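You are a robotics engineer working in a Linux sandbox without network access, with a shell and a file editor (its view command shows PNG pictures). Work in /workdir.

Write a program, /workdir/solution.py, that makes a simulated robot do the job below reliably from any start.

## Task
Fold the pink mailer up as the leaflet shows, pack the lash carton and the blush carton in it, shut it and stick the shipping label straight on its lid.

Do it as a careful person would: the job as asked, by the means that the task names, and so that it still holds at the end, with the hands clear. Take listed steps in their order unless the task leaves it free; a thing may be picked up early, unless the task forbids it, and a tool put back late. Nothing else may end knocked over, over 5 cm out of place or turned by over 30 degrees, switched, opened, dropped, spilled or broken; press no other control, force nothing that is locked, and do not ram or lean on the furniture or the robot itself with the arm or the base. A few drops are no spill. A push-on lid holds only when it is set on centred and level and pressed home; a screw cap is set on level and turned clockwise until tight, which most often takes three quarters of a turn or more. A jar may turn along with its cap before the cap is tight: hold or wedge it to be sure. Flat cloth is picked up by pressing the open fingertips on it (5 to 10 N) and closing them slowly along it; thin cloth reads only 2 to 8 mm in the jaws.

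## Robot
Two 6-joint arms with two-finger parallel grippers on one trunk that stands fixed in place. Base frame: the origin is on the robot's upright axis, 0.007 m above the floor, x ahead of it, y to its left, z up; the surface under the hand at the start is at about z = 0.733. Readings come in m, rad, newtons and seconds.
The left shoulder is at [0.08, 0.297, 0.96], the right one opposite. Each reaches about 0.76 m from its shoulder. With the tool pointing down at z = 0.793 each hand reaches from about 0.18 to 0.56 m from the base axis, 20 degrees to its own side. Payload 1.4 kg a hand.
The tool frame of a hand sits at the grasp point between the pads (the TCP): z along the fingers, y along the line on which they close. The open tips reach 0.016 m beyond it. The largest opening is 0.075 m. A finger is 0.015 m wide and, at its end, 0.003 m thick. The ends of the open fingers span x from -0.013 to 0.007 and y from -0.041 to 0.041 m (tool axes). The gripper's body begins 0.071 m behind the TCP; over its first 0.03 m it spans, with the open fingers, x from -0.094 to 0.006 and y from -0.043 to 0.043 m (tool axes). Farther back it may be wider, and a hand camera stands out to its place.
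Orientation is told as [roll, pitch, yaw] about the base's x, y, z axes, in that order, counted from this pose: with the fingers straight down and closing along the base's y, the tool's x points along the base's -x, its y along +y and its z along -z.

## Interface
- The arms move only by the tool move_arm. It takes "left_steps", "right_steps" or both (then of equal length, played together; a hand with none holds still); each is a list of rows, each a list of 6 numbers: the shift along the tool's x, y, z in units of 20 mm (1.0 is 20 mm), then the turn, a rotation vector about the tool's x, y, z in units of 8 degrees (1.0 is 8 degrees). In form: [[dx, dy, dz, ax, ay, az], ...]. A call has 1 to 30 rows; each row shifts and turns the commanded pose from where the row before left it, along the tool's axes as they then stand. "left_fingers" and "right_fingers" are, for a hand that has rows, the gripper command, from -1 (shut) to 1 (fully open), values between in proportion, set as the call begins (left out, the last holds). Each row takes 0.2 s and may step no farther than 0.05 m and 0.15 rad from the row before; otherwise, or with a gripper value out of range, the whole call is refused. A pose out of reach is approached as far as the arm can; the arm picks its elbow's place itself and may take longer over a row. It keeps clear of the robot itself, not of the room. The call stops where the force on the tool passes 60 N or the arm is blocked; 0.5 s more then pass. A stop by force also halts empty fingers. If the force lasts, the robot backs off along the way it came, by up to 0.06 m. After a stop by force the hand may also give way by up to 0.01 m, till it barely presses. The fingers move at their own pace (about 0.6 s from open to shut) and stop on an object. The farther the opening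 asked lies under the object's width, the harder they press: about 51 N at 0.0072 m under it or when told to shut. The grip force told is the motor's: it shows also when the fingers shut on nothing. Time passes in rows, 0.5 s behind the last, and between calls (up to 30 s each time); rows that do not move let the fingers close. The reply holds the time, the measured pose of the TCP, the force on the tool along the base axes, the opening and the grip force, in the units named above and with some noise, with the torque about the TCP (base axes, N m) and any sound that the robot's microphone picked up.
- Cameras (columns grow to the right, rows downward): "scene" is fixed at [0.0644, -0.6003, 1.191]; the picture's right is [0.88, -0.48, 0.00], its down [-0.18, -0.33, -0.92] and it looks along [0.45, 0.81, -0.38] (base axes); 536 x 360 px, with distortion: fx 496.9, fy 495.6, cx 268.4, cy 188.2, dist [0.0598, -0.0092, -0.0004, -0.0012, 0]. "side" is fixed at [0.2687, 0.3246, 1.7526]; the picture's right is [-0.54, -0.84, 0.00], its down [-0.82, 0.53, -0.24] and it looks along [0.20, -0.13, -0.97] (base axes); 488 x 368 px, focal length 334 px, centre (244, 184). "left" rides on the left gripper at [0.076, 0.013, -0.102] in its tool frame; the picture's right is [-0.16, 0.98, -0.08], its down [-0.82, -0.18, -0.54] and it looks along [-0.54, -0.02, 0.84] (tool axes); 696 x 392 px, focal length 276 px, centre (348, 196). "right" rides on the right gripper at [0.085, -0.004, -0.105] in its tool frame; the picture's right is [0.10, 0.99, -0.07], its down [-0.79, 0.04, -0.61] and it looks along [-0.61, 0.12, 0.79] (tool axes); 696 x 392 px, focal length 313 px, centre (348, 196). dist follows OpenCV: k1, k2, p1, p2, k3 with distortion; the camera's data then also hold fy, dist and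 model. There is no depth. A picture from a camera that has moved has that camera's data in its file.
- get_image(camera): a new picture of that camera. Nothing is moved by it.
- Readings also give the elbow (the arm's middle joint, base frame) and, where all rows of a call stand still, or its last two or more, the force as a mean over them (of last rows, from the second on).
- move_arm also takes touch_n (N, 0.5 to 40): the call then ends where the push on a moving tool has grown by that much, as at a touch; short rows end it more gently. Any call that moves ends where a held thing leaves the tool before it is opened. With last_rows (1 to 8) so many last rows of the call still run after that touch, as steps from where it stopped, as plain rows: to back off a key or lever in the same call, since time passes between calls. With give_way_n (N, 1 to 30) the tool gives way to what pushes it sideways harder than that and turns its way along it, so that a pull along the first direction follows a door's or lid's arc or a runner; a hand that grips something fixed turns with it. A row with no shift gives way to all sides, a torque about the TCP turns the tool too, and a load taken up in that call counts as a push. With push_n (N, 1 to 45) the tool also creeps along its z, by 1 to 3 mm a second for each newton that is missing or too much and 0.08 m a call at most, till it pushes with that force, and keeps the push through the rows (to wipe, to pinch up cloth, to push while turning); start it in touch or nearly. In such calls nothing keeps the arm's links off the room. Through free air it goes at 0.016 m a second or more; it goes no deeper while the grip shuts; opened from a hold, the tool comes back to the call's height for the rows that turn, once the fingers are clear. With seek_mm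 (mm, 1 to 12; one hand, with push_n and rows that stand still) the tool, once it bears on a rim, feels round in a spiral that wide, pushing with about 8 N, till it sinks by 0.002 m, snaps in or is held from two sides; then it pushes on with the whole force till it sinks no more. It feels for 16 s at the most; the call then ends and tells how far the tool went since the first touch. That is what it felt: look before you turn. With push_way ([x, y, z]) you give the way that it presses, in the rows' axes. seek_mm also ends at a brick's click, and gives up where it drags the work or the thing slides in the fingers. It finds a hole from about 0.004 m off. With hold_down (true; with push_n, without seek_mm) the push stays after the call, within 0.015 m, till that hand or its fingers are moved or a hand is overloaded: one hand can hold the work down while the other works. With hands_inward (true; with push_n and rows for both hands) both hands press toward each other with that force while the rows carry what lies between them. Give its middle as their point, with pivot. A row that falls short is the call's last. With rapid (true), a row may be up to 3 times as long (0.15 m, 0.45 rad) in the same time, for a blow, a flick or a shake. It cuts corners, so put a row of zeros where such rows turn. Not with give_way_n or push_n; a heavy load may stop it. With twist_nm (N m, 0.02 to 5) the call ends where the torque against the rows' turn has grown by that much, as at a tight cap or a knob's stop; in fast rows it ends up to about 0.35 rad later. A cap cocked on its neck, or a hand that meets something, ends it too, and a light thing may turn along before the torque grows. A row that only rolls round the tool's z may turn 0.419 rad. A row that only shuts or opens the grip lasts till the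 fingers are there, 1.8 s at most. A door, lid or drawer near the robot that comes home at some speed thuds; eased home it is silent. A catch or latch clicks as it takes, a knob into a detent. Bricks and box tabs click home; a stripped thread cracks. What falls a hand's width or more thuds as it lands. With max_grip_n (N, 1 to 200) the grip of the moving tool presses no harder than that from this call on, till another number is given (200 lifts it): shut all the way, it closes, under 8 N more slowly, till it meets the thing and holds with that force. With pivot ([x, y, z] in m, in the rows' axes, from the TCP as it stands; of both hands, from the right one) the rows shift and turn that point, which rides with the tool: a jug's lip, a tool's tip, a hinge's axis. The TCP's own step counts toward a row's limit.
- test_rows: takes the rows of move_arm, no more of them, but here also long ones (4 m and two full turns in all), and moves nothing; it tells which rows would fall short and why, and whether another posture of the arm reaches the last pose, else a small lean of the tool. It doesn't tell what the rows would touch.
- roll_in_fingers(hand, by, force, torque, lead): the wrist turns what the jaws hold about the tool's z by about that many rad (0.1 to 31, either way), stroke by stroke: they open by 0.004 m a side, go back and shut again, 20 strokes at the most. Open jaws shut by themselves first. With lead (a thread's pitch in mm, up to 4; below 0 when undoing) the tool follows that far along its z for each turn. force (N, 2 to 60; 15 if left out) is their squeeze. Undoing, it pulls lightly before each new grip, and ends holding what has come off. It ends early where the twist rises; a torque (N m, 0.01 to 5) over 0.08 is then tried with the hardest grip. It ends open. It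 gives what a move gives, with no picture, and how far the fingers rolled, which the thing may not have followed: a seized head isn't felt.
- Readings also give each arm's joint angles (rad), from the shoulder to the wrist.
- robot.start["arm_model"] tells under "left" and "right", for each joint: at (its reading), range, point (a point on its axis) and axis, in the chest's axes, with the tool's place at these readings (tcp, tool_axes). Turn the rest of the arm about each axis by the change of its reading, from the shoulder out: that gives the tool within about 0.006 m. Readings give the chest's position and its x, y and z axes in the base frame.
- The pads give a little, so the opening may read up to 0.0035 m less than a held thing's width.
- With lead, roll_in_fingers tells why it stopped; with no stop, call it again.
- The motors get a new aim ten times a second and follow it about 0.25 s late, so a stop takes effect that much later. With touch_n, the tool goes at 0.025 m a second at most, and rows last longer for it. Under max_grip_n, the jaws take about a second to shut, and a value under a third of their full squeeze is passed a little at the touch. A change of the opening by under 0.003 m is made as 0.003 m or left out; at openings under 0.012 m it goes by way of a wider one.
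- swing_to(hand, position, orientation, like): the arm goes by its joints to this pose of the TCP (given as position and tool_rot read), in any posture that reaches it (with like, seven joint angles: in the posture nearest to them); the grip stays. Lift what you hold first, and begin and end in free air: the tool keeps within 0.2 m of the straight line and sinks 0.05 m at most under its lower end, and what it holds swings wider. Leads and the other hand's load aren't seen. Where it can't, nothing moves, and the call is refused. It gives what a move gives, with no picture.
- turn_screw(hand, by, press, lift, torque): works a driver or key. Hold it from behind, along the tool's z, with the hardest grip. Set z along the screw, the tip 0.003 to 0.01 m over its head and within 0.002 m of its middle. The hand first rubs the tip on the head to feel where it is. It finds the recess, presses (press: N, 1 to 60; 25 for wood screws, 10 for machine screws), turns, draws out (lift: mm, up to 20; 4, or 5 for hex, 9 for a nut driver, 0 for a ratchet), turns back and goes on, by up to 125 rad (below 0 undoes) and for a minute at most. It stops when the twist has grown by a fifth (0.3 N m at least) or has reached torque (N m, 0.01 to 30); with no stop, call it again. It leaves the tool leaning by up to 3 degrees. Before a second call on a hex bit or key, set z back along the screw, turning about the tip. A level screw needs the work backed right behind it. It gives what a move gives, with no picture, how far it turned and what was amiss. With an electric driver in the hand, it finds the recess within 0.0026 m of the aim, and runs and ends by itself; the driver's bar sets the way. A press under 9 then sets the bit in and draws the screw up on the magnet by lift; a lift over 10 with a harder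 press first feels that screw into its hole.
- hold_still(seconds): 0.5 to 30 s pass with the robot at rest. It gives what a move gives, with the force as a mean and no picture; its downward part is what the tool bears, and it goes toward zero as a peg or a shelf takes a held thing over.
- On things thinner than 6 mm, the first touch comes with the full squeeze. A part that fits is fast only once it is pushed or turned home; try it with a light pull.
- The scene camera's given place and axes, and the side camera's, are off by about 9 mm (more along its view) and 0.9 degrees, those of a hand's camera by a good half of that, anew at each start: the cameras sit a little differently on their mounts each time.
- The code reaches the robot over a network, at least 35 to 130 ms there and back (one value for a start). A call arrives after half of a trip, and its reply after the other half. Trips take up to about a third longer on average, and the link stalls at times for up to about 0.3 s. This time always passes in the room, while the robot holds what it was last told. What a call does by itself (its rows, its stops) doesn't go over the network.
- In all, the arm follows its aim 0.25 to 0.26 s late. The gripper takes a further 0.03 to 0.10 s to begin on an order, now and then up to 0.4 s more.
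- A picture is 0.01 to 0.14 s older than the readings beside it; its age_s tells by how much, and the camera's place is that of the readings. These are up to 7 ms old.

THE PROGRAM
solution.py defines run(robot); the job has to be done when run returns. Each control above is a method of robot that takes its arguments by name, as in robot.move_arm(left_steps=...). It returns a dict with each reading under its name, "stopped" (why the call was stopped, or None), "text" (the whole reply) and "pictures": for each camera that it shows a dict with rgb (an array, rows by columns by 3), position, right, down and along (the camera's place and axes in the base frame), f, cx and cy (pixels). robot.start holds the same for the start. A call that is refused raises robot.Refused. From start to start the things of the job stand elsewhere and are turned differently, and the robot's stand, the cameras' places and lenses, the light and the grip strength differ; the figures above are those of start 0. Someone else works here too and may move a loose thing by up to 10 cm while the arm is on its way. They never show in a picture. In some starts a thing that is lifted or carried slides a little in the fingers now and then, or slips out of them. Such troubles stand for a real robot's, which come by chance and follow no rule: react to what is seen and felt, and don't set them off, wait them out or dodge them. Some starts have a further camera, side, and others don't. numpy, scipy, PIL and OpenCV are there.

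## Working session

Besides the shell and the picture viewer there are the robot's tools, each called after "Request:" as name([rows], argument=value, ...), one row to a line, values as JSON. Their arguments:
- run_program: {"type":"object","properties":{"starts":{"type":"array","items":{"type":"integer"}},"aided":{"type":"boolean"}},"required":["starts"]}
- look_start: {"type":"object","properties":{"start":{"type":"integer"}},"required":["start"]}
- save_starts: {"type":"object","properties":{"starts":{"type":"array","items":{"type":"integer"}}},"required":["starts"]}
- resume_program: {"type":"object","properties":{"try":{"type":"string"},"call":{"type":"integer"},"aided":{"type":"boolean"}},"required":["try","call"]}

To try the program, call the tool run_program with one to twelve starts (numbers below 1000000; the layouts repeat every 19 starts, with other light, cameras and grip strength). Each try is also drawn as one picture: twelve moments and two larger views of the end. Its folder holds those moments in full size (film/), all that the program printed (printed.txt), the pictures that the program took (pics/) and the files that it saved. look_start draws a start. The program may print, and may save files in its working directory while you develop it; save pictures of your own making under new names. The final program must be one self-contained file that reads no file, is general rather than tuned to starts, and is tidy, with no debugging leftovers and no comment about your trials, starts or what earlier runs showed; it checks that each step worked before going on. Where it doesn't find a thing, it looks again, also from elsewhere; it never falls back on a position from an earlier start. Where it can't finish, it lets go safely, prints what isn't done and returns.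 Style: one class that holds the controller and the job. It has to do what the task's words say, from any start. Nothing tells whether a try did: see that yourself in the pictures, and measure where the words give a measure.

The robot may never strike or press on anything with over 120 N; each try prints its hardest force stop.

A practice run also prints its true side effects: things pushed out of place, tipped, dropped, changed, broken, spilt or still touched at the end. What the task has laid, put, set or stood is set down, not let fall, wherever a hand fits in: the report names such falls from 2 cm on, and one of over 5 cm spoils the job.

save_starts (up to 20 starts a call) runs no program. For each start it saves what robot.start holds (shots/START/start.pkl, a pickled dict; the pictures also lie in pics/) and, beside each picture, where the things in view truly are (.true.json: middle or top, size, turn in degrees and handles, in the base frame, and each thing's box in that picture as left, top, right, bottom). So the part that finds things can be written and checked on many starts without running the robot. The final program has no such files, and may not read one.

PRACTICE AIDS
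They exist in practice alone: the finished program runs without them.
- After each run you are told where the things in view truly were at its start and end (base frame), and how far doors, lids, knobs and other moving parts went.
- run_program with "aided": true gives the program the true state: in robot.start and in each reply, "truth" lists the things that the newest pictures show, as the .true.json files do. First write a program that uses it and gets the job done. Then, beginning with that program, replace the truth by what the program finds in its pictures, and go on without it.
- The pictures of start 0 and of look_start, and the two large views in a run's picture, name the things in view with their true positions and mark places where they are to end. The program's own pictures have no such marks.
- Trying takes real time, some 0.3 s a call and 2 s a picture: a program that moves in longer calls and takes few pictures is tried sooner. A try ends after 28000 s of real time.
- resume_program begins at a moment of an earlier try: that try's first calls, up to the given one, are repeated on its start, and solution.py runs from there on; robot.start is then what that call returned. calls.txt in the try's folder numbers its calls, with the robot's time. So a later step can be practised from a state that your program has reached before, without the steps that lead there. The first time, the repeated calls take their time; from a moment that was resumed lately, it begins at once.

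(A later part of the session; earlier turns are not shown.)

```bash
cd /workdir && python3 - <<'E'
from ed import sub
sub('e_fold','''pull=0, gap=0, z=-3, pitch=0.55):''','''pull=0, gap=0, z=-3, inward=0):''')
sub('e_fold','''slant(lean, 0) + [0, pitch, 0], push=frame[:3, :3] @ [0, 0, pull], pad''','''slant(lean, 0) + [0, 0.55, 0], push=frame[:3, :3] @ [0, 0, pull] + [inward, 0, 0], pad''')
sub('e_fold','''[point(a, ridge, 38, lean(a), 1, 42) for a in np.linspace(outer, 92, 6)]''','''[point(a, ridge, 38, lean(a), 1, 42, inward=(a - outer) / O('iw',10)) for a in np.linspace(outer, 92, 6)]''')
s=open('dev/e30.py').read()
s=s.replace("    todo=list","""    old=MailerJob.lock_side; st=[0]
    def once(self,hand,above=False):
        if st[0]: return old(self,hand,above)
        st[0]=1; astride=lambda z, gap, press, y=2, pitch=0.7, lean=0: self.near(hand, (-100 + gap / 2, y, z), (lean, pitch, -1), push=(0, 0, -press))
        for gap, z, press in ((48, 39, 5), (38, 26, 5), (29, 17, 1),(14,17,0)):
            self.move(fingers={hand: gap}, squeeze=200, **{hand: [astride(z, gap, press, 12 - gap / 2, 0.8 - gap / 200)]*2})
        self.let_go(hand, (0, -40, 85), 40)
    MailerJob.lock_side=once
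    todo=list""")
open('dev/e37.py','w').write(s)
E
./build.sh dev/e37.py; for iw in 1000 10; do (python3 rep.py rside k=1 nokeep=1 crease=.6 iw=$iw fails=3 2>&1 | awk '/TROUBLE/{f=1} f' | grep -E "TROUBLE|DONE|click|\] (astride|up|48|38|29|soft)" | H='lbe|lfe|rbe|rfe|row|riw|rwt|bw|fw|l|llw|rlw' W=170 ./y.sh | head -9 > v/o$iw.txt) & done; wait; cat v/o1000.txt v/o10.txt
```

```text
TROUBLE build_side:1917 the inner wall did not lock
64 astride l[-1 1 2] w62.0 box[0 0 0] 0 liw=54 low=47 lwt=53 | 
65 up l[-12 -1 3] w48.4 box[0 0 0] 0 liw=57 low=79 lwt=56 | L.tip>left_inner:5 L.pad>left_outer:4
66 48 l[1 0 14] w48.3 box[0 0 0] 0 liw=69 low=91 lwt=45 | L.pad>left_outer:4 L.tip>left_inner:12 L.pad>left_inner:1
67 38 l[3 -4 26] w41.7 box[0 0 0] 0 liw=98 low=91 lwt=22 | L.pad>left_outer:26 L.tip>left_inner:19 L.pad>left_inner:9
68 29 l[-1 -9 -3] w29.1 box[0 0 0] 0 liw=81 low=88 lwt=81 | L.pad>left_outer:4 L.pad>left_inner:2
 ! 69 352.6 ['heard: click, click']
69 soft 24 l[-4 -8 -6] w8.7 box[-3 0 1] -1 tilt1 liw=91 low=90 lwt=90 | L.pad>left_outer:31 L.pad>left_inner:36 L.fin>left_inner:14
DONE lside
TROUBLE build_side:1917 the inner wall did not lock
64 astride l[-1 1 2] w62.0 box[0 0 0] 0 liw=54 low=47 lwt=53 | 
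65 up l[-2 -2 3] w48.3 box[0 0 0] 0 liw=56 low=91 lwt=55 | L.tip>left_inner:1 L.pad>left_outer:5
66 48 l[-4 -6 -8] w48.0 box[0 0 0] 0 liw=72 low=86 lwt=67 | L.pad>left_outer:6 L.tip>left_inner:1 L.pad>left_inner:2
67 38 l[-4 -13 -9] w38.0 box[0 0 0] 0 liw=78 low=88 lwt=77 | L.pad>left_outer:3 L.pad>left_inner:2
68 29 l[-1 -13 -4] w29.1 box[0 0 0] 0 liw=82 low=88 lwt=80 | L.pad>left_inner:1 L.pad>left_outer:3
69 soft 24 l[0 -9 -5] w14.5 box[1 2 1] -1 tilt1 liw=112 low=86 lwt=71 | L.pad>left_outer:27 L.pad>left_inner:29 L.fin>left_inner:8 L.pad>left_front_ear:28 L.fing>left_fro
70 soft 36 l[1 -9 -5] w14.2 box[2 3 1] -1 tilt1 liw=112 low=86 lwt=71 | L.fing>left_front_ear:12 L.pad>left_front_ear:25 L.fin>left_outer:10 L.pad>left_outer:25
71 soft 200 l[2 -9 -5] w14.2 box[2 3 1] -1 tilt1 liw=112 low=86 lwt=71 | L.fing>left_front_ear:12 L.pad>left_front_ear:26 L.fin>left_outer:9 L.pad>left_outer:25
```

```bash
cd /workdir && sed -i "s/O('iw',10)/10/" src/e_fold.py && ./b.sh 99 && rm -rf src_v10 && cp -r src src_v10
```

```text
(no output)
```

Request:
run_program(starts=[307,310,311,332,343,347,348,350,353,357,358,359], aided=true)

```text
start 307: the program ran to its end; ended at 884 s after 592 calls; force stops 0; side effects: none; picture: runs/133_start307/film.png
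truly, at the start (base frame, m): pink mailer middle [0.447, 0.092, 0.732], turned -61.0 degrees; lash carton middle [0.367, 0.349, 0.739], turned -21.0 degrees; pink mailer inside top [0.45, 0.093, 0.733], turned -61.0 degrees; blush carton middle [0.655, 0.348, 0.739], turned 36.0 degrees; shipping label middle [0.482, -0.341, 0.805], turned -98.0 degrees; pink mailer front wall middle [0.37, 0.05, 0.732], turned to 0.0 degrees (shut 90.0, open 0.0); pink mailer right front ear middle [0.428, -0.055, 0.732], turned to -0.0 degrees (shut 90.0, open 0.0); pink mailer left wall top middle [0.368, 0.236, 0.732], turned to 0.0 degrees (shut 90.0, open 0.0); pink mailer left inner wall middle [0.352, 0.266, 0.732], turned to 0.0 degrees (shut 90.0, open 0.0); pink mailer left outer wall middle [0.385, 0.206, 0.732], turned to -0.0 degrees (shut 90.0, open 0.0); pink mailer left front ear middle [0.313, 0.155, 0.732], turned to -0.0 degrees (shut 90.0, open 0.0); pink mailer left back ear middle [0.466, 0.238, 0.732], turned to 0.0 degrees (shut 90.0, open 0.0); pink mailer right outer wall middle [0.509, -0.023, 0.732], turned to -0.0 degrees (shut 90.0, open 0.0); pink mailer right wall top middle [0.526, -0.053, 0.732], turned to 0.0 degrees (shut 90.0, open 0.0); pink mailer right inner wall middle [0.542, -0.083, 0.732], turned to 0.0 degrees (shut 90.0, open 0.0); pink mailer back wall middle [0.524, 0.134, 0.732], turned to -0.0 degrees (shut 90.0, open 0.0)
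truly, at the end (base frame, m): shipping label middle [0.437, 0.027, 0.794], turned -88.0 degrees; pink mailer left wall top middle [0.436, 0.127, 0.795], turned to 86.5 degrees (shut 90.0, open 0.0); pink mailer left inner wall middle [0.436, 0.123, 0.764], turned to 92.8 degrees (shut 90.0, open 0.0); pink mailer right wall top middle [0.443, -0.063, 0.795], turned to 85.3 degrees (shut 90.0, open 0.0); pink mailer right outer wall middle [0.443, -0.066, 0.763], turned to 89.6 degrees (shut 90.0, open 0.0); pink mailer right inner wall middle [0.442, -0.059, 0.764], turned to 94.1 degrees (shut 90.0, open 0.0); pink mailer lid middle [0.44, 0.032, 0.792], turned to 91.4 degrees (shut 90.0, open 0.0); label feeder middle [0.522, -0.346, 0.768], turned -98.0 degrees; pink mailer tuck flap middle [0.385, 0.03, 0.762], turned to 88.1 degrees (shut 90.0, open 0.0); pink mailer front wall middle [0.382, 0.03, 0.763], turned to 89.3 degrees (shut 90.0, open 0.0); pink mailer back wall middle [0.495, 0.034, 0.763], turned to 91.0 degrees (shut 90.0, open 0.0)
truly, parts that move: pink mailer front wall turns from 90 (shut) to 0 (open) degrees: 0 at the start, 0 to 123.3 on the way, 89.3 at the end; pink mailer right front ear turns from 90 (shut) to 0 (open) degrees: -0 at the start, -1.5 to 170.1 on the way, 89.5 at the end; pink mailer left wall top turns from 90 (shut) to 0 (open) degrees: 0 at the start, 0 to 98.2 on the way, 86.5 at the end; pink mailer left inner wall turns from 90 (shut) to 0 (open) degrees: 0 at the start, 0 to 108.4 on the way, 92.8 at the end; pink mailer left outer wall turns from 90 (shut) to 0 (open) degrees: -0 at the start, -12.1 to 90.4 on the way, 89.6 at the end; pink mailer left front ear turns from 90 (shut) to 0 (open) degrees: -0 at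 the start, -0 to 156.5 on the way, 89.5 at the end; pink mailer left back ear turns from 90 (shut) to 0 (open) degrees: 0 at the start, -78.6 to 172 on the way, 89.5 at the end; pink mailer right outer wall turns from 90 (shut) to 0 (open) degrees: -0 at the start, -2.3 to 90.4 on the way, 89.6 at the end

start 310: the program ran to its end; ended at 932 s after 620 calls; force stops 0; side effects: none; picture: runs/133_start310/film.png
truly, at the start (base frame, m): pink mailer middle [0.543, -0.074, 0.745], turned 85.0 degrees; lash carton middle [0.442, 0.169, 0.751], turned 150.0 degrees; pink mailer inside top [0.539, -0.074, 0.746], turned 85.0 degrees; blush carton middle [0.713, 0.104, 0.752], turned -174.0 degrees; shipping label middle [0.279, -0.461, 0.818], turned -108.0 degrees; pink mailer left lid wing middle [0.359, -0.17, 0.745], turned to 0.0 degrees (shut 90.0, open 0.0); pink mailer tuck flap middle [0.286, -0.053, 0.745], turned to -0.0 degrees (shut 90.0, open 0.0); pink mailer lid middle [0.369, -0.06, 0.745], turned to -0.0 degrees (shut 90.0, open 0.0); pink mailer left back ear middle [0.446, -0.187, 0.745], turned to 0.0 degrees (shut 90.0, open 0.0); pink mailer back wall middle [0.455, -0.067, 0.745], turned to -0.0 degrees (shut 90.0, open 0.0); pink mailer right lid wing middle [0.378, 0.05, 0.745], turned to 0.0 degrees (shut 90.0, open 0.0); pink mailer left outer wall middle [0.532, -0.204, 0.745], turned to -0.0 degrees (shut 90.0, open 0.0); pink mailer left wall top middle [0.529, -0.239, 0.745], turned to 0.0 degrees (shut 90.0, open 0.0); pink mailer left inner wall middle [0.526, -0.273, 0.745], turned to 0.0 degrees (shut 90.0, open 0.0); label feeder middle [0.317, -0.473, 0.781], turned -108.0 degrees; pink mailer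 right back ear middle [0.467, 0.052, 0.745], turned to 0.0 degrees (shut 90.0, open 0.0)
truly, at the end (base frame, m): shipping label middle [0.429, 0.028, 0.807], turned -65.0 degrees; pink mailer left wall top middle [0.393, 0.111, 0.808], turned to 86.0 degrees (shut 90.0, open 0.0); pink mailer left outer wall middle [0.392, 0.114, 0.776], turned to 89.6 degrees (shut 90.0, open 0.0); pink mailer right wall top middle [0.469, -0.064, 0.808], turned to 86.7 degrees (shut 90.0, open 0.0); pink mailer right outer wall middle [0.47, -0.067, 0.776], turned to 89.6 degrees (shut 90.0, open 0.0); pink mailer right inner wall middle [0.467, -0.061, 0.777], turned to 92.6 degrees (shut 90.0, open 0.0); pink mailer right lid wing middle [0.466, -0.055, 0.782], turned to 91.7 degrees (shut 90.0, open 0.0); pink mailer lid middle [0.431, 0.023, 0.805], turned to 91.3 degrees (shut 90.0, open 0.0); pink mailer back wall middle [0.482, 0.046, 0.776], turned to 91.1 degrees (shut 90.0, open 0.0); pink mailer front wall middle [0.379, 0.001, 0.776], turned to 89.3 degrees (shut 90.0, open 0.0); pink mailer tuck flap middle [0.381, 0.002, 0.775], turned to 88.3 degrees (shut 90.0, open 0.0); label feeder middle [0.317, -0.473, 0.781], turned -108.0 degrees
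truly, parts that move: pink mailer left lid wing turns from 90 (shut) to 0 (open) degrees: 0 at the start, 0 to 165.8 on the way, 89 at the end; pink mailer tuck flap turns from 90 (shut) to 0 (open) degrees: -0 at the start, -0 to 118.2 on the way, 88.3 at the end; pink mailer lid turns from 90 (shut) to 0 (open) degrees: -0 at the start, -66.8 to 91.5 on the way, 91.3 at the end; pink mailer left back ear turns from 90 (shut) to 0 (open) degrees: 0 at the start, -78.8 to 172 on the way, 89.5 at the end; pink mailer back wall turns from 90 (shut) to 0 (open) degrees: -0 at the start, -0.1 to 162.5 on the way, 91.1 at the end; pink mailer right lid wing turns from 90 (shut) to 0 (open) degrees: 0 at the start, 0 to 170.7 on the way, 91.7 at the end; pink mailer left outer wall turns from 90 (shut) to 0 (open) degrees: -0 at the start, -6.4 to 90.4 on the way, 89.6 at the end; pink mailer left wall top turns from 90 (shut) to 0 (open) degrees: 0 at the start, 0 to 98.7 on the way, 86 at the end

start 311: the program ran to its end; ended at 841 s after 573 calls; force stops 0; side effects: none; picture: runs/133_start311/film.png
truly, at the start (base frame, m): pink mailer middle [0.438, 0.067, 0.744], turned -120.0 degrees; lash carton middle [0.371, 0.334, 0.751], turned 91.0 degrees; pink mailer inside top [0.442, 0.065, 0.745], turned -120.0 degrees; blush carton middle [0.466, 0.375, 0.751], turned -131.0 degrees; shipping label middle [0.464, -0.27, 0.817], turned -65.0 degrees; pink mailer right front ear middle [0.303, 0.007, 0.744], turned to -0.0 degrees (shut 90.0, open 0.0); pink mailer right wall top middle [0.356, -0.076, 0.744], turned to 0.0 degrees (shut 90.0, open 0.0); pink mailer right outer wall middle [0.373, -0.045, 0.744], turned to -0.0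 degrees (shut 90.0, open 0.0); pink mailer right inner wall middle [0.339, -0.105, 0.744], turned to 0.0 degrees (shut 90.0, open 0.0); pink mailer left front ear middle [0.423, 0.214, 0.744], turned to -0.0 degrees (shut 90.0, open 0.0); pink mailer front wall middle [0.362, 0.111, 0.744], turned to 0.0 degrees (shut 90.0, open 0.0); pink mailer right back ear middle [0.453, -0.08, 0.744], turned to 0.0 degrees (shut 90.0, open 0.0); pink mailer left outer wall middle [0.503, 0.18, 0.744], turned to -0.0 degrees (shut 90.0, open 0.0); pink mailer left wall top middle [0.521, 0.21, 0.744], turned to 0.0 degrees (shut 90.0, open 0.0); pink mailer left inner wall middle [0.538, 0.24, 0.744], turned to 0.0 degrees (shut 90.0, open 0.0); pink mailer back wall middle [0.515, 0.023, 0.744], turned to -0.0 degrees (shut 90.0, open 0.0)
truly, at the end (base frame, m): shipping label middle [0.45, 0.043, 0.806], turned -88.0 degrees; pink mailer left wall top middle [0.446, 0.136, 0.807], turned to 87.1 degrees (shut 90.0, open 0.0); pink mailer left inner wall middle [0.446, 0.132, 0.776], turned to 92.3 degrees (shut 90.0, open 0.0); pink mailer right wall top middle [0.45, -0.054, 0.807], turned to 87.1 degrees (shut 90.0, open 0.0); label feeder middle [0.501, -0.253, 0.78], turned -65.0 degrees; pink mailer right outer wall middle [0.45, -0.058, 0.775], turned to 89.6 degrees (shut 90.0, open 0.0); pink mailer right inner wall middle [0.45, -0.051, 0.776], turned to 92.2 degrees (shut 90.0, open 0.0); pink mailer right lid wing middle [0.451, -0.047, 0.781], turned to 89.1 degrees (shut 90.0, open 0.0); pink mailer lid middle [0.449, 0.041, 0.804], turned to 91.4 degrees (shut 90.0, open 0.0); pink mailer tuck flap middle [0.394, 0.04, 0.774], turned to 88.1 degrees (shut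 90.0, open 0.0); pink mailer front wall middle [0.391, 0.04, 0.775], turned to 89.4 degrees (shut 90.0, open 0.0); pink mailer back wall middle [0.504, 0.042, 0.775], turned to 91.0 degrees (shut 90.0, open 0.0)
truly, parts that move: pink mailer right front ear turns from 90 (shut) to 0 (open) degrees: -0 at the start, -0 to 168.2 on the way, 89.5 at the end; pink mailer right wall top turns from 90 (shut) to 0 (open) degrees: 0 at the start, 0 to 99 on the way, 87.1 at the end; pink mailer right outer wall turns from 90 (shut) to 0 (open) degrees: -0 at the start, -2.1 to 90.4 on the way, 89.6 at the end; pink mailer right inner wall turns from 90 (shut) to 0 (open) degrees: 0 at the start, 0 to 104.3 on the way, 92.2 at the end; pink mailer left front ear turns from 90 (shut) to 0 (open) degrees: -0 at the start, -0 to 157.3 on the way, 89.5 at the end; pink mailer front wall turns from 90 (shut) to 0 (open) degrees: 0 at the start, 0 to 124.6 on the way, 89.4 at the end; pink mailer right back ear turns from 90 (shut) to 0 (open) degrees: 0 at the start, -44.4 to 171.3 on the way, 89.5 at the end; pink mailer left outer wall turns from 90 (shut) to 0 (open) degrees: -0 at the start, -8.3 to 90.4 on the way, 89.6 at the end

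start 332: the program ran to its end; ended at 878 s after 583 calls; force stops 0; side effects: none; picture: runs/133_start332/film.png
truly, at the start (base frame, m): pink mailer middle [0.439, 0.037, 0.74], turned -90.0 degrees; lash carton middle [0.579, 0.375, 0.748], turned 176.0 degrees; pink mailer inside top [0.443, 0.037, 0.742], turned -90.0 degrees; blush carton middle [0.627, 0.262, 0.748], turned -131.0 degrees; shipping label middle [0.562, -0.211, 0.814], turned -124.0 degrees; pink mailer right front ear middle [0.353, -0.083, 0.74], turned to -0.0 degrees (shut 90.0, open 0.0); pink mailer front wall middle [0.352, 0.037, 0.74], turned to 0.0 degrees (shut 90.0, open 0.0); pink mailer left front ear middle [0.353, 0.157, 0.74], turned to -0.0 degrees (shut 90.0, open 0.0); pink mailer right outer wall middle [0.44, -0.093, 0.74], turned to -0.0 degrees (shut 90.0, open 0.0); pink mailer right wall top middle [0.44, -0.128, 0.74], turned to 0.0 degrees (shut 90.0, open 0.0); pink mailer left outer wall middle [0.439, 0.167, 0.74], turned to -0.0 degrees (shut 90.0, open 0.0); pink mailer right inner wall middle [0.44, -0.162, 0.74], turned to 0.0 degrees (shut 90.0, open 0.0); pink mailer left wall top middle [0.439, 0.202, 0.74], turned to 0.0 degrees (shut 90.0, open 0.0); pink mailer left inner wall middle [0.439, 0.236, 0.74], turned to 0.0 degrees (shut 90.0, open 0.0); pink mailer right back ear middle [0.526, -0.083, 0.74], turned to 0.0 degrees (shut 90.0, open 0.0); pink mailer back wall middle [0.528, 0.037, 0.74], turned to -0.0 degrees (shut 90.0, open 0.0)
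truly, at the end (base frame, m): shipping label middle [0.445, 0.034, 0.803], turned -88.0 degrees; pink mailer left wall top middle [0.445, 0.133, 0.804], turned to 85.5 degrees (shut 90.0, open 0.0); pink mailer left inner wall middle [0.445, 0.129, 0.773], turned to 93.8 degrees (shut 90.0, open 0.0); pink mailer right wall top middle [0.447, -0.058, 0.804], turned to 89.4 degrees (shut 90.0, open 0.0); pink mailer right outer wall middle [0.447, -0.061, 0.772], turned to 89.6 degrees (shut 90.0, open 0.0); pink mailer right inner wall middle [0.447, -0.054, 0.773], turned to 90.0 degrees (shut 90.0, open 0.0); pink mailer lid middle [0.446, 0.037, 0.801], turned to 91.5 degrees (shut 90.0, open 0.0); pink mailer tuck flap middle [0.392, 0.037, 0.771], turned to 88.1 degrees (shut 90.0, open 0.0); pink mailer front wall middle [0.389, 0.037, 0.772], turned to 89.3 degrees (shut 90.0, open 0.0); pink mailer back wall middle [0.502, 0.038, 0.772], turned to 91.0 degrees (shut 90.0, open 0.0); label feeder middle [0.596, -0.233, 0.776], turned -124.0 degrees
truly, parts that move: pink mailer right front ear turns from 90 (shut) to 0 (open) degrees: -0 at the start, -1.1 to 167 on the way, 89.5 at the end; pink mailer front wall turns from 90 (shut) to 0 (open) degrees: 0 at the start, 0 to 125.1 on the way, 89.3 at the end; pink mailer left front ear turns from 90 (shut) to 0 (open) degrees: -0 at the start, -0 to 155.2 on the way, 89.5 at the end; pink mailer right outer wall turns from 90 (shut) to 0 (open) degrees: -0 at the start, -1.1 to 90.4 on the way, 89.6 at the end; pink mailer right wall top turns from 90 (shut) to 0 (open) degrees: 0 at the start, 0 to 98.1 on the way, 89.4 at the end; pink mailer left outer wall turns from 90 (shut) to 0 (open) degrees: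 -0 at the start, -4.8 to 90.4 on the way, 89.6 at the end; pink mailer right inner wall turns from 90 (shut) to 0 (open) degrees: 0 at the start, -0.2 to 110.2 on the way, 90 at the end; pink mailer left wall top turns from 90 (shut) to 0 (open) degrees: 0 at the start, 0 to 98.1 on the way, 85.5 at the end

start 343: the program ran to its end; ended at 854 s after 583 calls; force stops 0; side effects: none; picture: runs/133_start343/film.png
truly, at the start (base frame, m): pink mailer middle [0.48, -0.071, 0.751], turned 98.0 degrees; lash carton middle [0.362, 0.16, 0.759], turned -79.0 degrees; pink mailer inside top [0.476, -0.072, 0.753], turned 98.0 degrees; blush carton middle [0.524, 0.339, 0.758], turned 86.0 degrees; shipping label middle [0.455, -0.429, 0.825], turned -96.0 degrees; pink mailer lid middle [0.307, -0.094, 0.751], turned to -0.0 degrees (shut 90.0, open 0.0); pink mailer left lid wing middle [0.321, -0.204, 0.751], turned to 0.0 degrees (shut 90.0, open 0.0); pink mailer tuck flap middle [0.225, -0.105, 0.751], turned to -0.0 degrees (shut 90.0, open 0.0); pink mailer back wall middle [0.393, -0.083, 0.751], turned to -0.0 degrees (shut 90.0, open 0.0); pink mailer right back ear middle [0.378, 0.036, 0.751], turned to 0.0 degrees (shut 90.0, open 0.0); pink mailer right lid wing middle [0.292, 0.015, 0.751], turned to 0.0 degrees (shut 90.0, open 0.0); pink mailer left back ear middle [0.41, -0.202, 0.751], turned to 0.0 degrees (shut 90.0, open 0.0); pink mailer right inner wall middle [0.453, 0.126, 0.751], turned to 0.0 degrees (shut 90.0, open 0.0); pink mailer right wall top middle [0.458, 0.092, 0.751], turned to 0.0 degrees (shut 90.0, open 0.0); pink mailer right outer wall middle [0.463, 0.058, 0.751], turned to -0.0 degrees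 (shut 90.0, open 0.0); pink mailer left outer wall middle [0.497, -0.2, 0.751], turned to -0.0 degrees (shut 90.0, open 0.0)
truly, at the end (base frame, m): shipping label middle [0.449, 0.032, 0.814], turned -85.0 degrees; pink mailer left wall top middle [0.437, 0.127, 0.814], turned to 87.2 degrees (shut 90.0, open 0.0); pink mailer left inner wall middle [0.438, 0.124, 0.783], turned to 92.2 degrees (shut 90.0, open 0.0); pink mailer right wall top middle [0.449, -0.063, 0.814], turned to 87.1 degrees (shut 90.0, open 0.0); pink mailer right outer wall middle [0.45, -0.066, 0.783], turned to 89.6 degrees (shut 90.0, open 0.0); pink mailer right inner wall middle [0.449, -0.059, 0.783], turned to 92.3 degrees (shut 90.0, open 0.0); pink mailer lid middle [0.444, 0.032, 0.812], turned to 91.5 degrees (shut 90.0, open 0.0); pink mailer back wall middle [0.499, 0.036, 0.783], turned to 90.9 degrees (shut 90.0, open 0.0); pink mailer tuck flap middle [0.39, 0.029, 0.781], turned to 88.1 degrees (shut 90.0, open 0.0); pink mailer front wall middle [0.387, 0.029, 0.782], turned to 89.4 degrees (shut 90.0, open 0.0); label feeder middle [0.496, -0.433, 0.787], turned -96.0 degrees
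truly, parts that move: pink mailer lid turns from 90 (shut) to 0 (open) degrees: -0 at the start, -66.8 to 91.5 on the way, 91.5 at the end; pink mailer left lid wing turns from 90 (shut) to 0 (open) degrees: 0 at the start, 0 to 165.8 on the way, 89.1 at the end; pink mailer tuck flap turns from 90 (shut) to 0 (open) degrees: -0 at the start, -0 to 120.9 on the way, 88.1 at the end; pink mailer back wall turns from 90 (shut) to 0 (open) degrees: -0 at the start, -0 to 161.5 on the way, 90.9 at the end; pink mailer right back ear turns from 90 (shut) to 0 (open) degrees: 0 at the start, -77.2 to 167.3 on the way, 89.5 at the end; pink mailer right lid wing turns from 90 (shut) to 0 (open) degrees: 0 at the start, 0 to 162.6 on the way, 89.1 at the end; pink mailer left back ear turns from 90 (shut) to 0 (open) degrees: 0 at the start, -77.2 to 172 on the way, 89.5 at the end; pink mailer right inner wall turns from 90 (shut) to 0 (open) degrees: 0 at the start, -0.1 to 105.6 on the way, 92.3 at the end

start 347: the program ran to its end; ended at 902 s after 664 calls; force stops 0; side effects: none; picture: runs/133_start347/film.png
truly, at the start (base frame, m): pink mailer middle [0.424, 0.062, 0.737], turned 134.0 degrees; lash carton middle [0.475, 0.383, 0.744], turned 7.0 degrees; pink mailer inside top [0.421, 0.06, 0.738], turned 134.0 degrees; blush carton middle [0.636, 0.342, 0.745], turned -109.0 degrees; shipping label middle [0.467, -0.302, 0.81], turned -67.0 degrees; pink mailer lid middle [0.299, -0.06, 0.737], turned to -0.0 degrees (shut 90.0, open 0.0); pink mailer tuck flap middle [0.24, -0.118, 0.737], turned to -0.0 degrees (shut 90.0, open 0.0); pink mailer right lid wing middle [0.222, 0.019, 0.737], turned to 0.0 degrees (shut 90.0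, open 0.0); pink mailer back wall middle [0.361, 0.001, 0.737], turned to -0.0 degrees (shut 90.0, open 0.0); pink mailer left lid wing middle [0.376, -0.139, 0.737], turned to 0.0 degrees (shut 90.0, open 0.0); pink mailer right back ear middle [0.278, 0.087, 0.737], turned to 0.0 degrees (shut 90.0, open 0.0); pink mailer left back ear middle [0.446, -0.084, 0.737], turned to 0.0 degrees (shut 90.0, open 0.0); pink mailer right outer wall middle [0.333, 0.155, 0.737], turned to -0.0 degrees (shut 90.0, open 0.0); pink mailer right wall top middle [0.308, 0.18, 0.737], turned to -0.0 degrees (shut 90.0, open 0.0); pink mailer left outer wall middle [0.515, -0.03, 0.737], turned to -0.0 degrees (shut 90.0, open 0.0); pink mailer right inner wall middle [0.284, 0.204, 0.737], turned to 0.0 degrees (shut 90.0, open 0.0)
truly, at the end (base frame, m): shipping label middle [0.447, 0.021, 0.8], turned -89.0 degrees; pink mailer left wall top middle [0.44, 0.118, 0.8], turned to 86.2 degrees (shut 90.0, open 0.0); pink mailer left outer wall middle [0.44, 0.121, 0.769], turned to 89.6 degrees (shut 90.0, open 0.0); pink mailer left lid wing middle [0.441, 0.11, 0.774], turned to 89.1 degrees (shut 90.0, open 0.0); pink mailer left inner wall middle [0.44, 0.114, 0.769], turned to 93.1 degrees (shut 90.0, open 0.0); pink mailer right wall top middle [0.441, -0.073, 0.8], turned to 88.2 degrees (shut 90.0, open 0.0); pink mailer right outer wall middle [0.441, -0.076, 0.769], turned to 89.6 degrees (shut 90.0, open 0.0); pink mailer right lid wing middle [0.442, -0.065, 0.774], turned to 89.1 degrees (shut 90.0, open 0.0); pink mailer right inner wall middle [0.441, -0.069, 0.769], turned to 91.2 degrees (shut 90.0, open 0.0); label feeder middle [0.504, -0.286, 0.773], turned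 -67.0 degrees; pink mailer lid middle [0.441, 0.023, 0.797], turned to 91.4 degrees (shut 90.0, open 0.0); pink mailer tuck flap middle [0.387, 0.022, 0.767], turned to 88.2 degrees (shut 90.0, open 0.0); pink mailer front wall middle [0.384, 0.022, 0.768], turned to 89.4 degrees (shut 90.0, open 0.0); pink mailer back wall middle [0.496, 0.023, 0.768], turned to 91.0 degrees (shut 90.0, open 0.0); mailer leaflet middle [0.796, 0.034, 0.868], turned -91.0 degrees
truly, parts that move: pink mailer lid turns from 90 (shut) to 0 (open) degrees: -0 at the start, -67.4 to 91.5 on the way, 91.4 at the end; pink mailer tuck flap turns from 90 (shut) to 0 (open) degrees: -0 at the start, -0 to 120.6 on the way, 88.2 at the end; pink mailer right lid wing turns from 90 (shut) to 0 (open) degrees: 0 at the start, 0 to 159.1 on the way, 89.1 at the end; pink mailer back wall turns from 90 (shut) to 0 (open) degrees: -0 at the start, -0 to 162.1 on the way, 91 at the end; pink mailer left lid wing turns from 90 (shut) to 0 (open) degrees: 0 at the start, 0 to 165.9 on the way, 89.1 at the end; pink mailer right back ear turns from 90 (shut) to 0 (open) degrees: 0 at the start, -44.2 to 170.4 on the way, 89.5 at the end; pink mailer left back ear turns from 90 (shut) to 0 (open) degrees: 0 at the start, -77.6 to 172 on the way, 89.5 at the end; pink mailer right outer wall turns from 90 (shut) to 0 (open) degrees: -0 at the start, -2.8 to 90.4 on the way, 89.6 at the end

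start 348: the program ran to its end; ended at 866 s after 611 calls; force stops 0; side effects: none; picture: runs/133_start348/film.png
truly, at the start (base frame, m): pink mailer middle [0.543, -0.074, 0.745], turned 85.0 degrees; lash carton middle [0.442, 0.169, 0.751], turned 150.0 degrees; pink mailer inside top [0.539, -0.074, 0.746], turned 85.0 degrees; blush carton middle [0.713, 0.104, 0.752], turned -174.0 degrees; shipping label middle [0.279, -0.461, 0.818], turned -108.0 degrees; pink mailer right lid wing middle [0.378, 0.05, 0.745], turned to 0.0 degrees (shut 90.0, open 0.0); pink mailer tuck flap middle [0.286, -0.053, 0.745], turned to -0.0 degrees (shut 90.0, open 0.0); pink mailer right back ear middle [0.467, 0.052, 0.745], turned to 0.0 degrees (shut 90.0, open 0.0); pink mailer lid middle [0.369, -0.06, 0.745], turned to -0.0 degrees (shut 90.0, open 0.0); pink mailer left lid wing middle [0.359, -0.17, 0.745], turned to 0.0 degrees (shut 90.0, open 0.0); pink mailer back wall middle [0.455, -0.067, 0.745], turned to -0.0 degrees (shut 90.0, open 0.0); pink mailer right wall top middle [0.557, 0.09, 0.745], turned to 0.0 degrees (shut 90.0, open 0.0); pink mailer right outer wall middle [0.554, 0.055, 0.745], turned to -0.0 degrees (shut 90.0, open 0.0); pink mailer left back ear middle [0.446, -0.187, 0.745], turned to 0.0 degrees (shut 90.0, open 0.0); pink mailer right inner wall middle [0.559, 0.124, 0.745], turned to 0.0 degrees (shut 90.0, open 0.0); pink mailer left outer wall middle [0.532, -0.204, 0.745], turned to -0.0 degrees (shut 90.0, open 0.0)
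truly, at the end (base frame, m): shipping label middle [0.431, 0.027, 0.807], turned -64.0 degrees; pink mailer left wall top middle [0.392, 0.108, 0.808], turned to 86.3 degrees (shut 90.0, open 0.0); pink mailer left outer wall middle [0.391, 0.111, 0.776], turned to 89.6 degrees (shut 90.0, open 0.0); pink mailer left lid wing middle [0.397, 0.101, 0.782], turned to 89.1 degrees (shut 90.0, open 0.0); pink mailer right wall top middle [0.47, -0.066, 0.808], turned to 86.4 degrees (shut 90.0, open 0.0); pink mailer right outer wall middle [0.471, -0.069, 0.776], turned to 89.6 degrees (shut 90.0, open 0.0); pink mailer right lid wing middle [0.468, -0.058, 0.782], turned to 89.1 degrees (shut 90.0, open 0.0); pink mailer right inner wall middle [0.469, -0.062, 0.777], turned to 92.9 degrees (shut 90.0, open 0.0); pink mailer lid middle [0.432, 0.021, 0.805], turned to 91.4 degrees (shut 90.0, open 0.0); pink mailer back wall middle [0.482, 0.044, 0.776], turned to 91.0 degrees (shut 90.0, open 0.0); pink mailer front wall middle [0.379, -0.002, 0.776], turned to 89.3 degrees (shut 90.0, open 0.0); pink mailer tuck flap middle [0.382, -0.001, 0.775], turned to 88.2 degrees (shut 90.0, open 0.0); label feeder middle [0.318, -0.474, 0.781], turned -107.0 degrees
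truly, parts that move: pink mailer right lid wing turns from 90 (shut) to 0 (open) degrees: 0 at the start, 0 to 157.6 on the way, 89.1 at the end; pink mailer tuck flap turns from 90 (shut) to 0 (open) degrees: -0 at the start, -0 to 118.9 on the way, 88.2 at the end; pink mailer right back ear turns from 90 (shut) to 0 (open) degrees: 0 at the start, -44.9 to 164.1 on the way, 89.5 at the end; pink mailer lid turns from 90 (shut) to 0 (open) degrees: -0 at the start, -68.5 to 91.5 on the way, 91.4 at the end; pink mailer left lid wing turns from 90 (shut) to 0 (open) degrees: 0 at the start, 0 to 167.1 on the way, 89.1 at the end; pink mailer back wall turns from 90 (shut) to 0 (open) degrees: -0 at the start, -0 to 162.4 on the way, 91 at the end; pink mailer right wall top turns from 90 (shut) to 0 (open) degrees: 0 at the start, 0 to 97.8 on the way, 86.4 at the end; pink mailer right outer wall turns from 90 (shut) to 0 (open) degrees: -0 at the start, -1.6 to 90.4 on the way, 89.6 at the end

start 350: the program ran to its end; ended at 793 s after 576 calls; force stops 0; side effects: none; picture: runs/133_start350/film.png
truly, at the start (base frame, m): pink mailer middle [0.439, 0.029, 0.739], turned -67.0 degrees; lash carton middle [0.352, 0.321, 0.745], turned -5.0 degrees; pink mailer inside top [0.443, 0.03, 0.74], turned -67.0 degrees; blush carton middle [0.463, 0.28, 0.747], turned 39.0 degrees; shipping label middle [0.562, -0.421, 0.812], turned -58.0 degrees; pink mailer front wall middle [0.359, -0.006, 0.739], turned to 0.0 degrees (shut 90.0, open 0.0); pink mailer right front ear middle [0.407, -0.115, 0.739], turned to -0.0 degrees (shut 90.0, open 0.0); pink mailer left inner wall middle [0.361, 0.212, 0.739], turned to 0.0 degrees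 (shut 90.0, open 0.0); pink mailer left wall top middle [0.374, 0.181, 0.739], turned to 0.0 degrees (shut 90.0, open 0.0); pink mailer left outer wall middle [0.388, 0.148, 0.739], turned to -0.0 degrees (shut 90.0, open 0.0); pink mailer right outer wall middle [0.49, -0.091, 0.739], turned to -0.0 degrees (shut 90.0, open 0.0); pink mailer left front ear middle [0.312, 0.105, 0.739], turned to -0.0 degrees (shut 90.0, open 0.0); pink mailer right wall top middle [0.504, -0.123, 0.739], turned to 0.0 degrees (shut 90.0, open 0.0); pink mailer left back ear middle [0.472, 0.173, 0.739], turned to 0.0 degrees (shut 90.0, open 0.0); pink mailer right inner wall middle [0.517, -0.154, 0.739], turned to 0.0 degrees (shut 90.0, open 0.0); pink mailer back wall middle [0.52, 0.064, 0.739], turned to -0.0 degrees (shut 90.0, open 0.0)
truly, at the end (base frame, m): shipping label middle [0.449, 0.029, 0.801], turned -89.0 degrees; pink mailer left wall top middle [0.443, 0.131, 0.802], turned to 86.5 degrees (shut 90.0, open 0.0); pink mailer left inner wall middle [0.443, 0.127, 0.771], turned to 92.8 degrees (shut 90.0, open 0.0); pink mailer right wall top middle [0.448, -0.06, 0.801], turned to 93.4 degrees (shut 90.0, open 0.0); pink mailer right outer wall middle [0.448, -0.063, 0.77], turned to 89.6 degrees (shut 90.0, open 0.0); pink mailer right inner wall middle [0.448, -0.056, 0.77], turned to 86.0 degrees (shut 90.0, open 0.0); pink mailer lid middle [0.446, 0.035, 0.799], turned to 91.5 degrees (shut 90.0, open 0.0); pink mailer back wall middle [0.501, 0.037, 0.77], turned to 90.9 degrees (shut 90.0, open 0.0); pink mailer tuck flap middle [0.392, 0.034, 0.769], turned to 88.1 degrees (shut 90.0, open 0.0); pink mailer front wall middle [0.389, 0.034, 0.77],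 turned to 89.5 degrees (shut 90.0, open 0.0); label feeder middle [0.596, -0.399, 0.775], turned -58.0 degrees
truly, parts that move: pink mailer front wall turns from 90 (shut) to 0 (open) degrees: 0 at the start, 0 to 125.2 on the way, 89.5 at the end; pink mailer right front ear turns from 90 (shut) to 0 (open) degrees: -0 at the start, -0.1 to 168.9 on the way, 89.5 at the end; pink mailer left inner wall turns from 90 (shut) to 0 (open) degrees: 0 at the start, 0 to 105.8 on the way, 92.8 at the end; pink mailer left wall top turns from 90 (shut) to 0 (open) degrees: 0 at the start, 0 to 98.1 on the way, 86.5 at the end; pink mailer left outer wall turns from 90 (shut) to 0 (open) degrees: -0 at the start, -6.8 to 90.4 on the way, 89.6 at the end; pink mailer right outer wall turns from 90 (shut) to 0 (open) degrees: -0 at the start, -1.9 to 90.4 on the way, 89.6 at the end; pink mailer left front ear turns from 90 (shut) to 0 (open) degrees: -0 at the start, -0 to 157.8 on the way, 89.5 at the end; pink mailer right wall top turns from 90 (shut) to 0 (open) degrees: 0 at the start, 0 to 98.1 on the way, 93.4 at the end

start 353: the program ran to its end; ended at 798 s after 554 calls; force stops 0; side effects: none; picture: runs/133_start353/film.png
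truly, at the start (base frame, m): pink mailer middle [0.342, 0.224, 0.747], turned -103.0 degrees; lash carton middle [0.593, 0.473, 0.754], turned 39.0 degrees; pink mailer inside top [0.346, 0.223, 0.749], turned -103.0 degrees; blush carton middle [0.294, 0.443, 0.754], turned 48.0 degrees; shipping label middle [0.499, -0.273, 0.821], turned -63.0 degrees; pink mailer right inner wall middle [0.299, 0.03, 0.747], turned to 0.0 degrees (shut 90.0, open 0.0); pink mailer right wall top middle [0.306, 0.063, 0.747], turned to 0.0 degrees (shut 90.0, open 0.0); pink mailer right outer wall middle [0.314, 0.097, 0.747], turned to -0.0 degrees (shut 90.0, open 0.0); pink mailer right front ear middle [0.231, 0.126, 0.747], turned to -0.0 degrees (shut 90.0, open 0.0); pink mailer right back ear middle [0.401, 0.088, 0.747], turned to 0.0 degrees (shut 90.0, open 0.0); pink mailer left front ear middle [0.284, 0.36, 0.747], turned to -0.0 degrees (shut 90.0, open 0.0); pink mailer left outer wall middle [0.37, 0.351, 0.747], turned to -0.0 degrees (shut 90.0, open 0.0); pink mailer left wall top middle [0.378, 0.385, 0.747], turned to 0.0 degrees (shut 90.0, open 0.0); pink mailer left inner wall middle [0.385, 0.419, 0.747], turned to 0.0 degrees (shut 90.0, open 0.0); pink mailer front wall middle [0.256, 0.243, 0.747], turned to 0.0 degrees (shut 90.0, open 0.0); pink mailer left back ear middle [0.453, 0.323, 0.747], turned to 0.0 degrees (shut 90.0, open 0.0)
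truly, at the end (base frame, m): shipping label middle [0.452, 0.031, 0.81], turned -88.0 degrees; pink mailer left wall top middle [0.444, 0.128, 0.81], turned to 87.1 degrees (shut 90.0, open 0.0); pink mailer left inner wall middle [0.444, 0.124, 0.78], turned to 92.2 degrees (shut 90.0, open 0.0); pink mailer right wall top middle [0.448, -0.062, 0.81], turned to 87.9 degrees (shut 90.0, open 0.0); pink mailer right outer wall middle [0.449, -0.066, 0.779], turned to 89.6 degrees (shut 90.0, open 0.0); pink mailer right inner wall middle [0.448, -0.058, 0.779], turned to 91.5 degrees (shut 90.0, open 0.0); label feeder middle [0.535, -0.254, 0.783], turned -63.0 degrees; pink mailer lid middle [0.446, 0.033, 0.808], turned to 91.4 degrees (shut 90.0, open 0.0); pink mailer tuck flap middle [0.392, 0.032, 0.777], turned to 88.2 degrees (shut 90.0, open 0.0); pink mailer front wall middle [0.389, 0.031, 0.778], turned to 89.3 degrees (shut 90.0, open 0.0); pink mailer back wall middle [0.502, 0.034, 0.779], turned to 91.0 degrees (shut 90.0, open 0.0); mailer leaflet middle [0.728, 0.059, 0.878], turned -93.0 degrees; wax strip box middle [0.806, 0.422, 0.824], turned -82.0 degrees
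truly, parts that move: pink mailer right inner wall turns from 90 (shut) to 0 (open) degrees: 0 at the start, -0.4 to 108.7 on the way, 91.5 at the end; pink mailer right wall top turns from 90 (shut) to 0 (open) degrees: 0 at the start, 0 to 97.9 on the way, 87.9 at the end; pink mailer right outer wall turns from 90 (shut) to 0 (open) degrees: -0 at the start, -1.1 to 90.4 on the way, 89.6 at the end; pink mailer right front ear turns from 90 (shut) to 0 (open) degrees: -0 at the start, -2.3 to 166.3 on the way, 89.5 at the end; pink mailer right back ear turns from 90 (shut) to 0 (open) degrees: 0 at the start, -45.2 to 170.7 on the way, 89.5 at the end; pink mailer left front ear turns from 90 (shut) to 0 (open) degrees: -0 at the start, -0 to 160.1 on the way, 89.5 at the end; pink mailer left outer wall turns from 90 (shut) to 0 (open) degrees: -0 at the start, -11 to 90.4 on the way, 89.6 at the end; pink mailer left wall top turns from 90 (shut) to 0 (open) degrees: 0 at the start, 0 to 98.1 on the way, 87.1 at the end

start 357: the program ran to its end; ended at 793 s after 568 calls; force stops 0; side effects: none; picture: runs/133_start357/film.png
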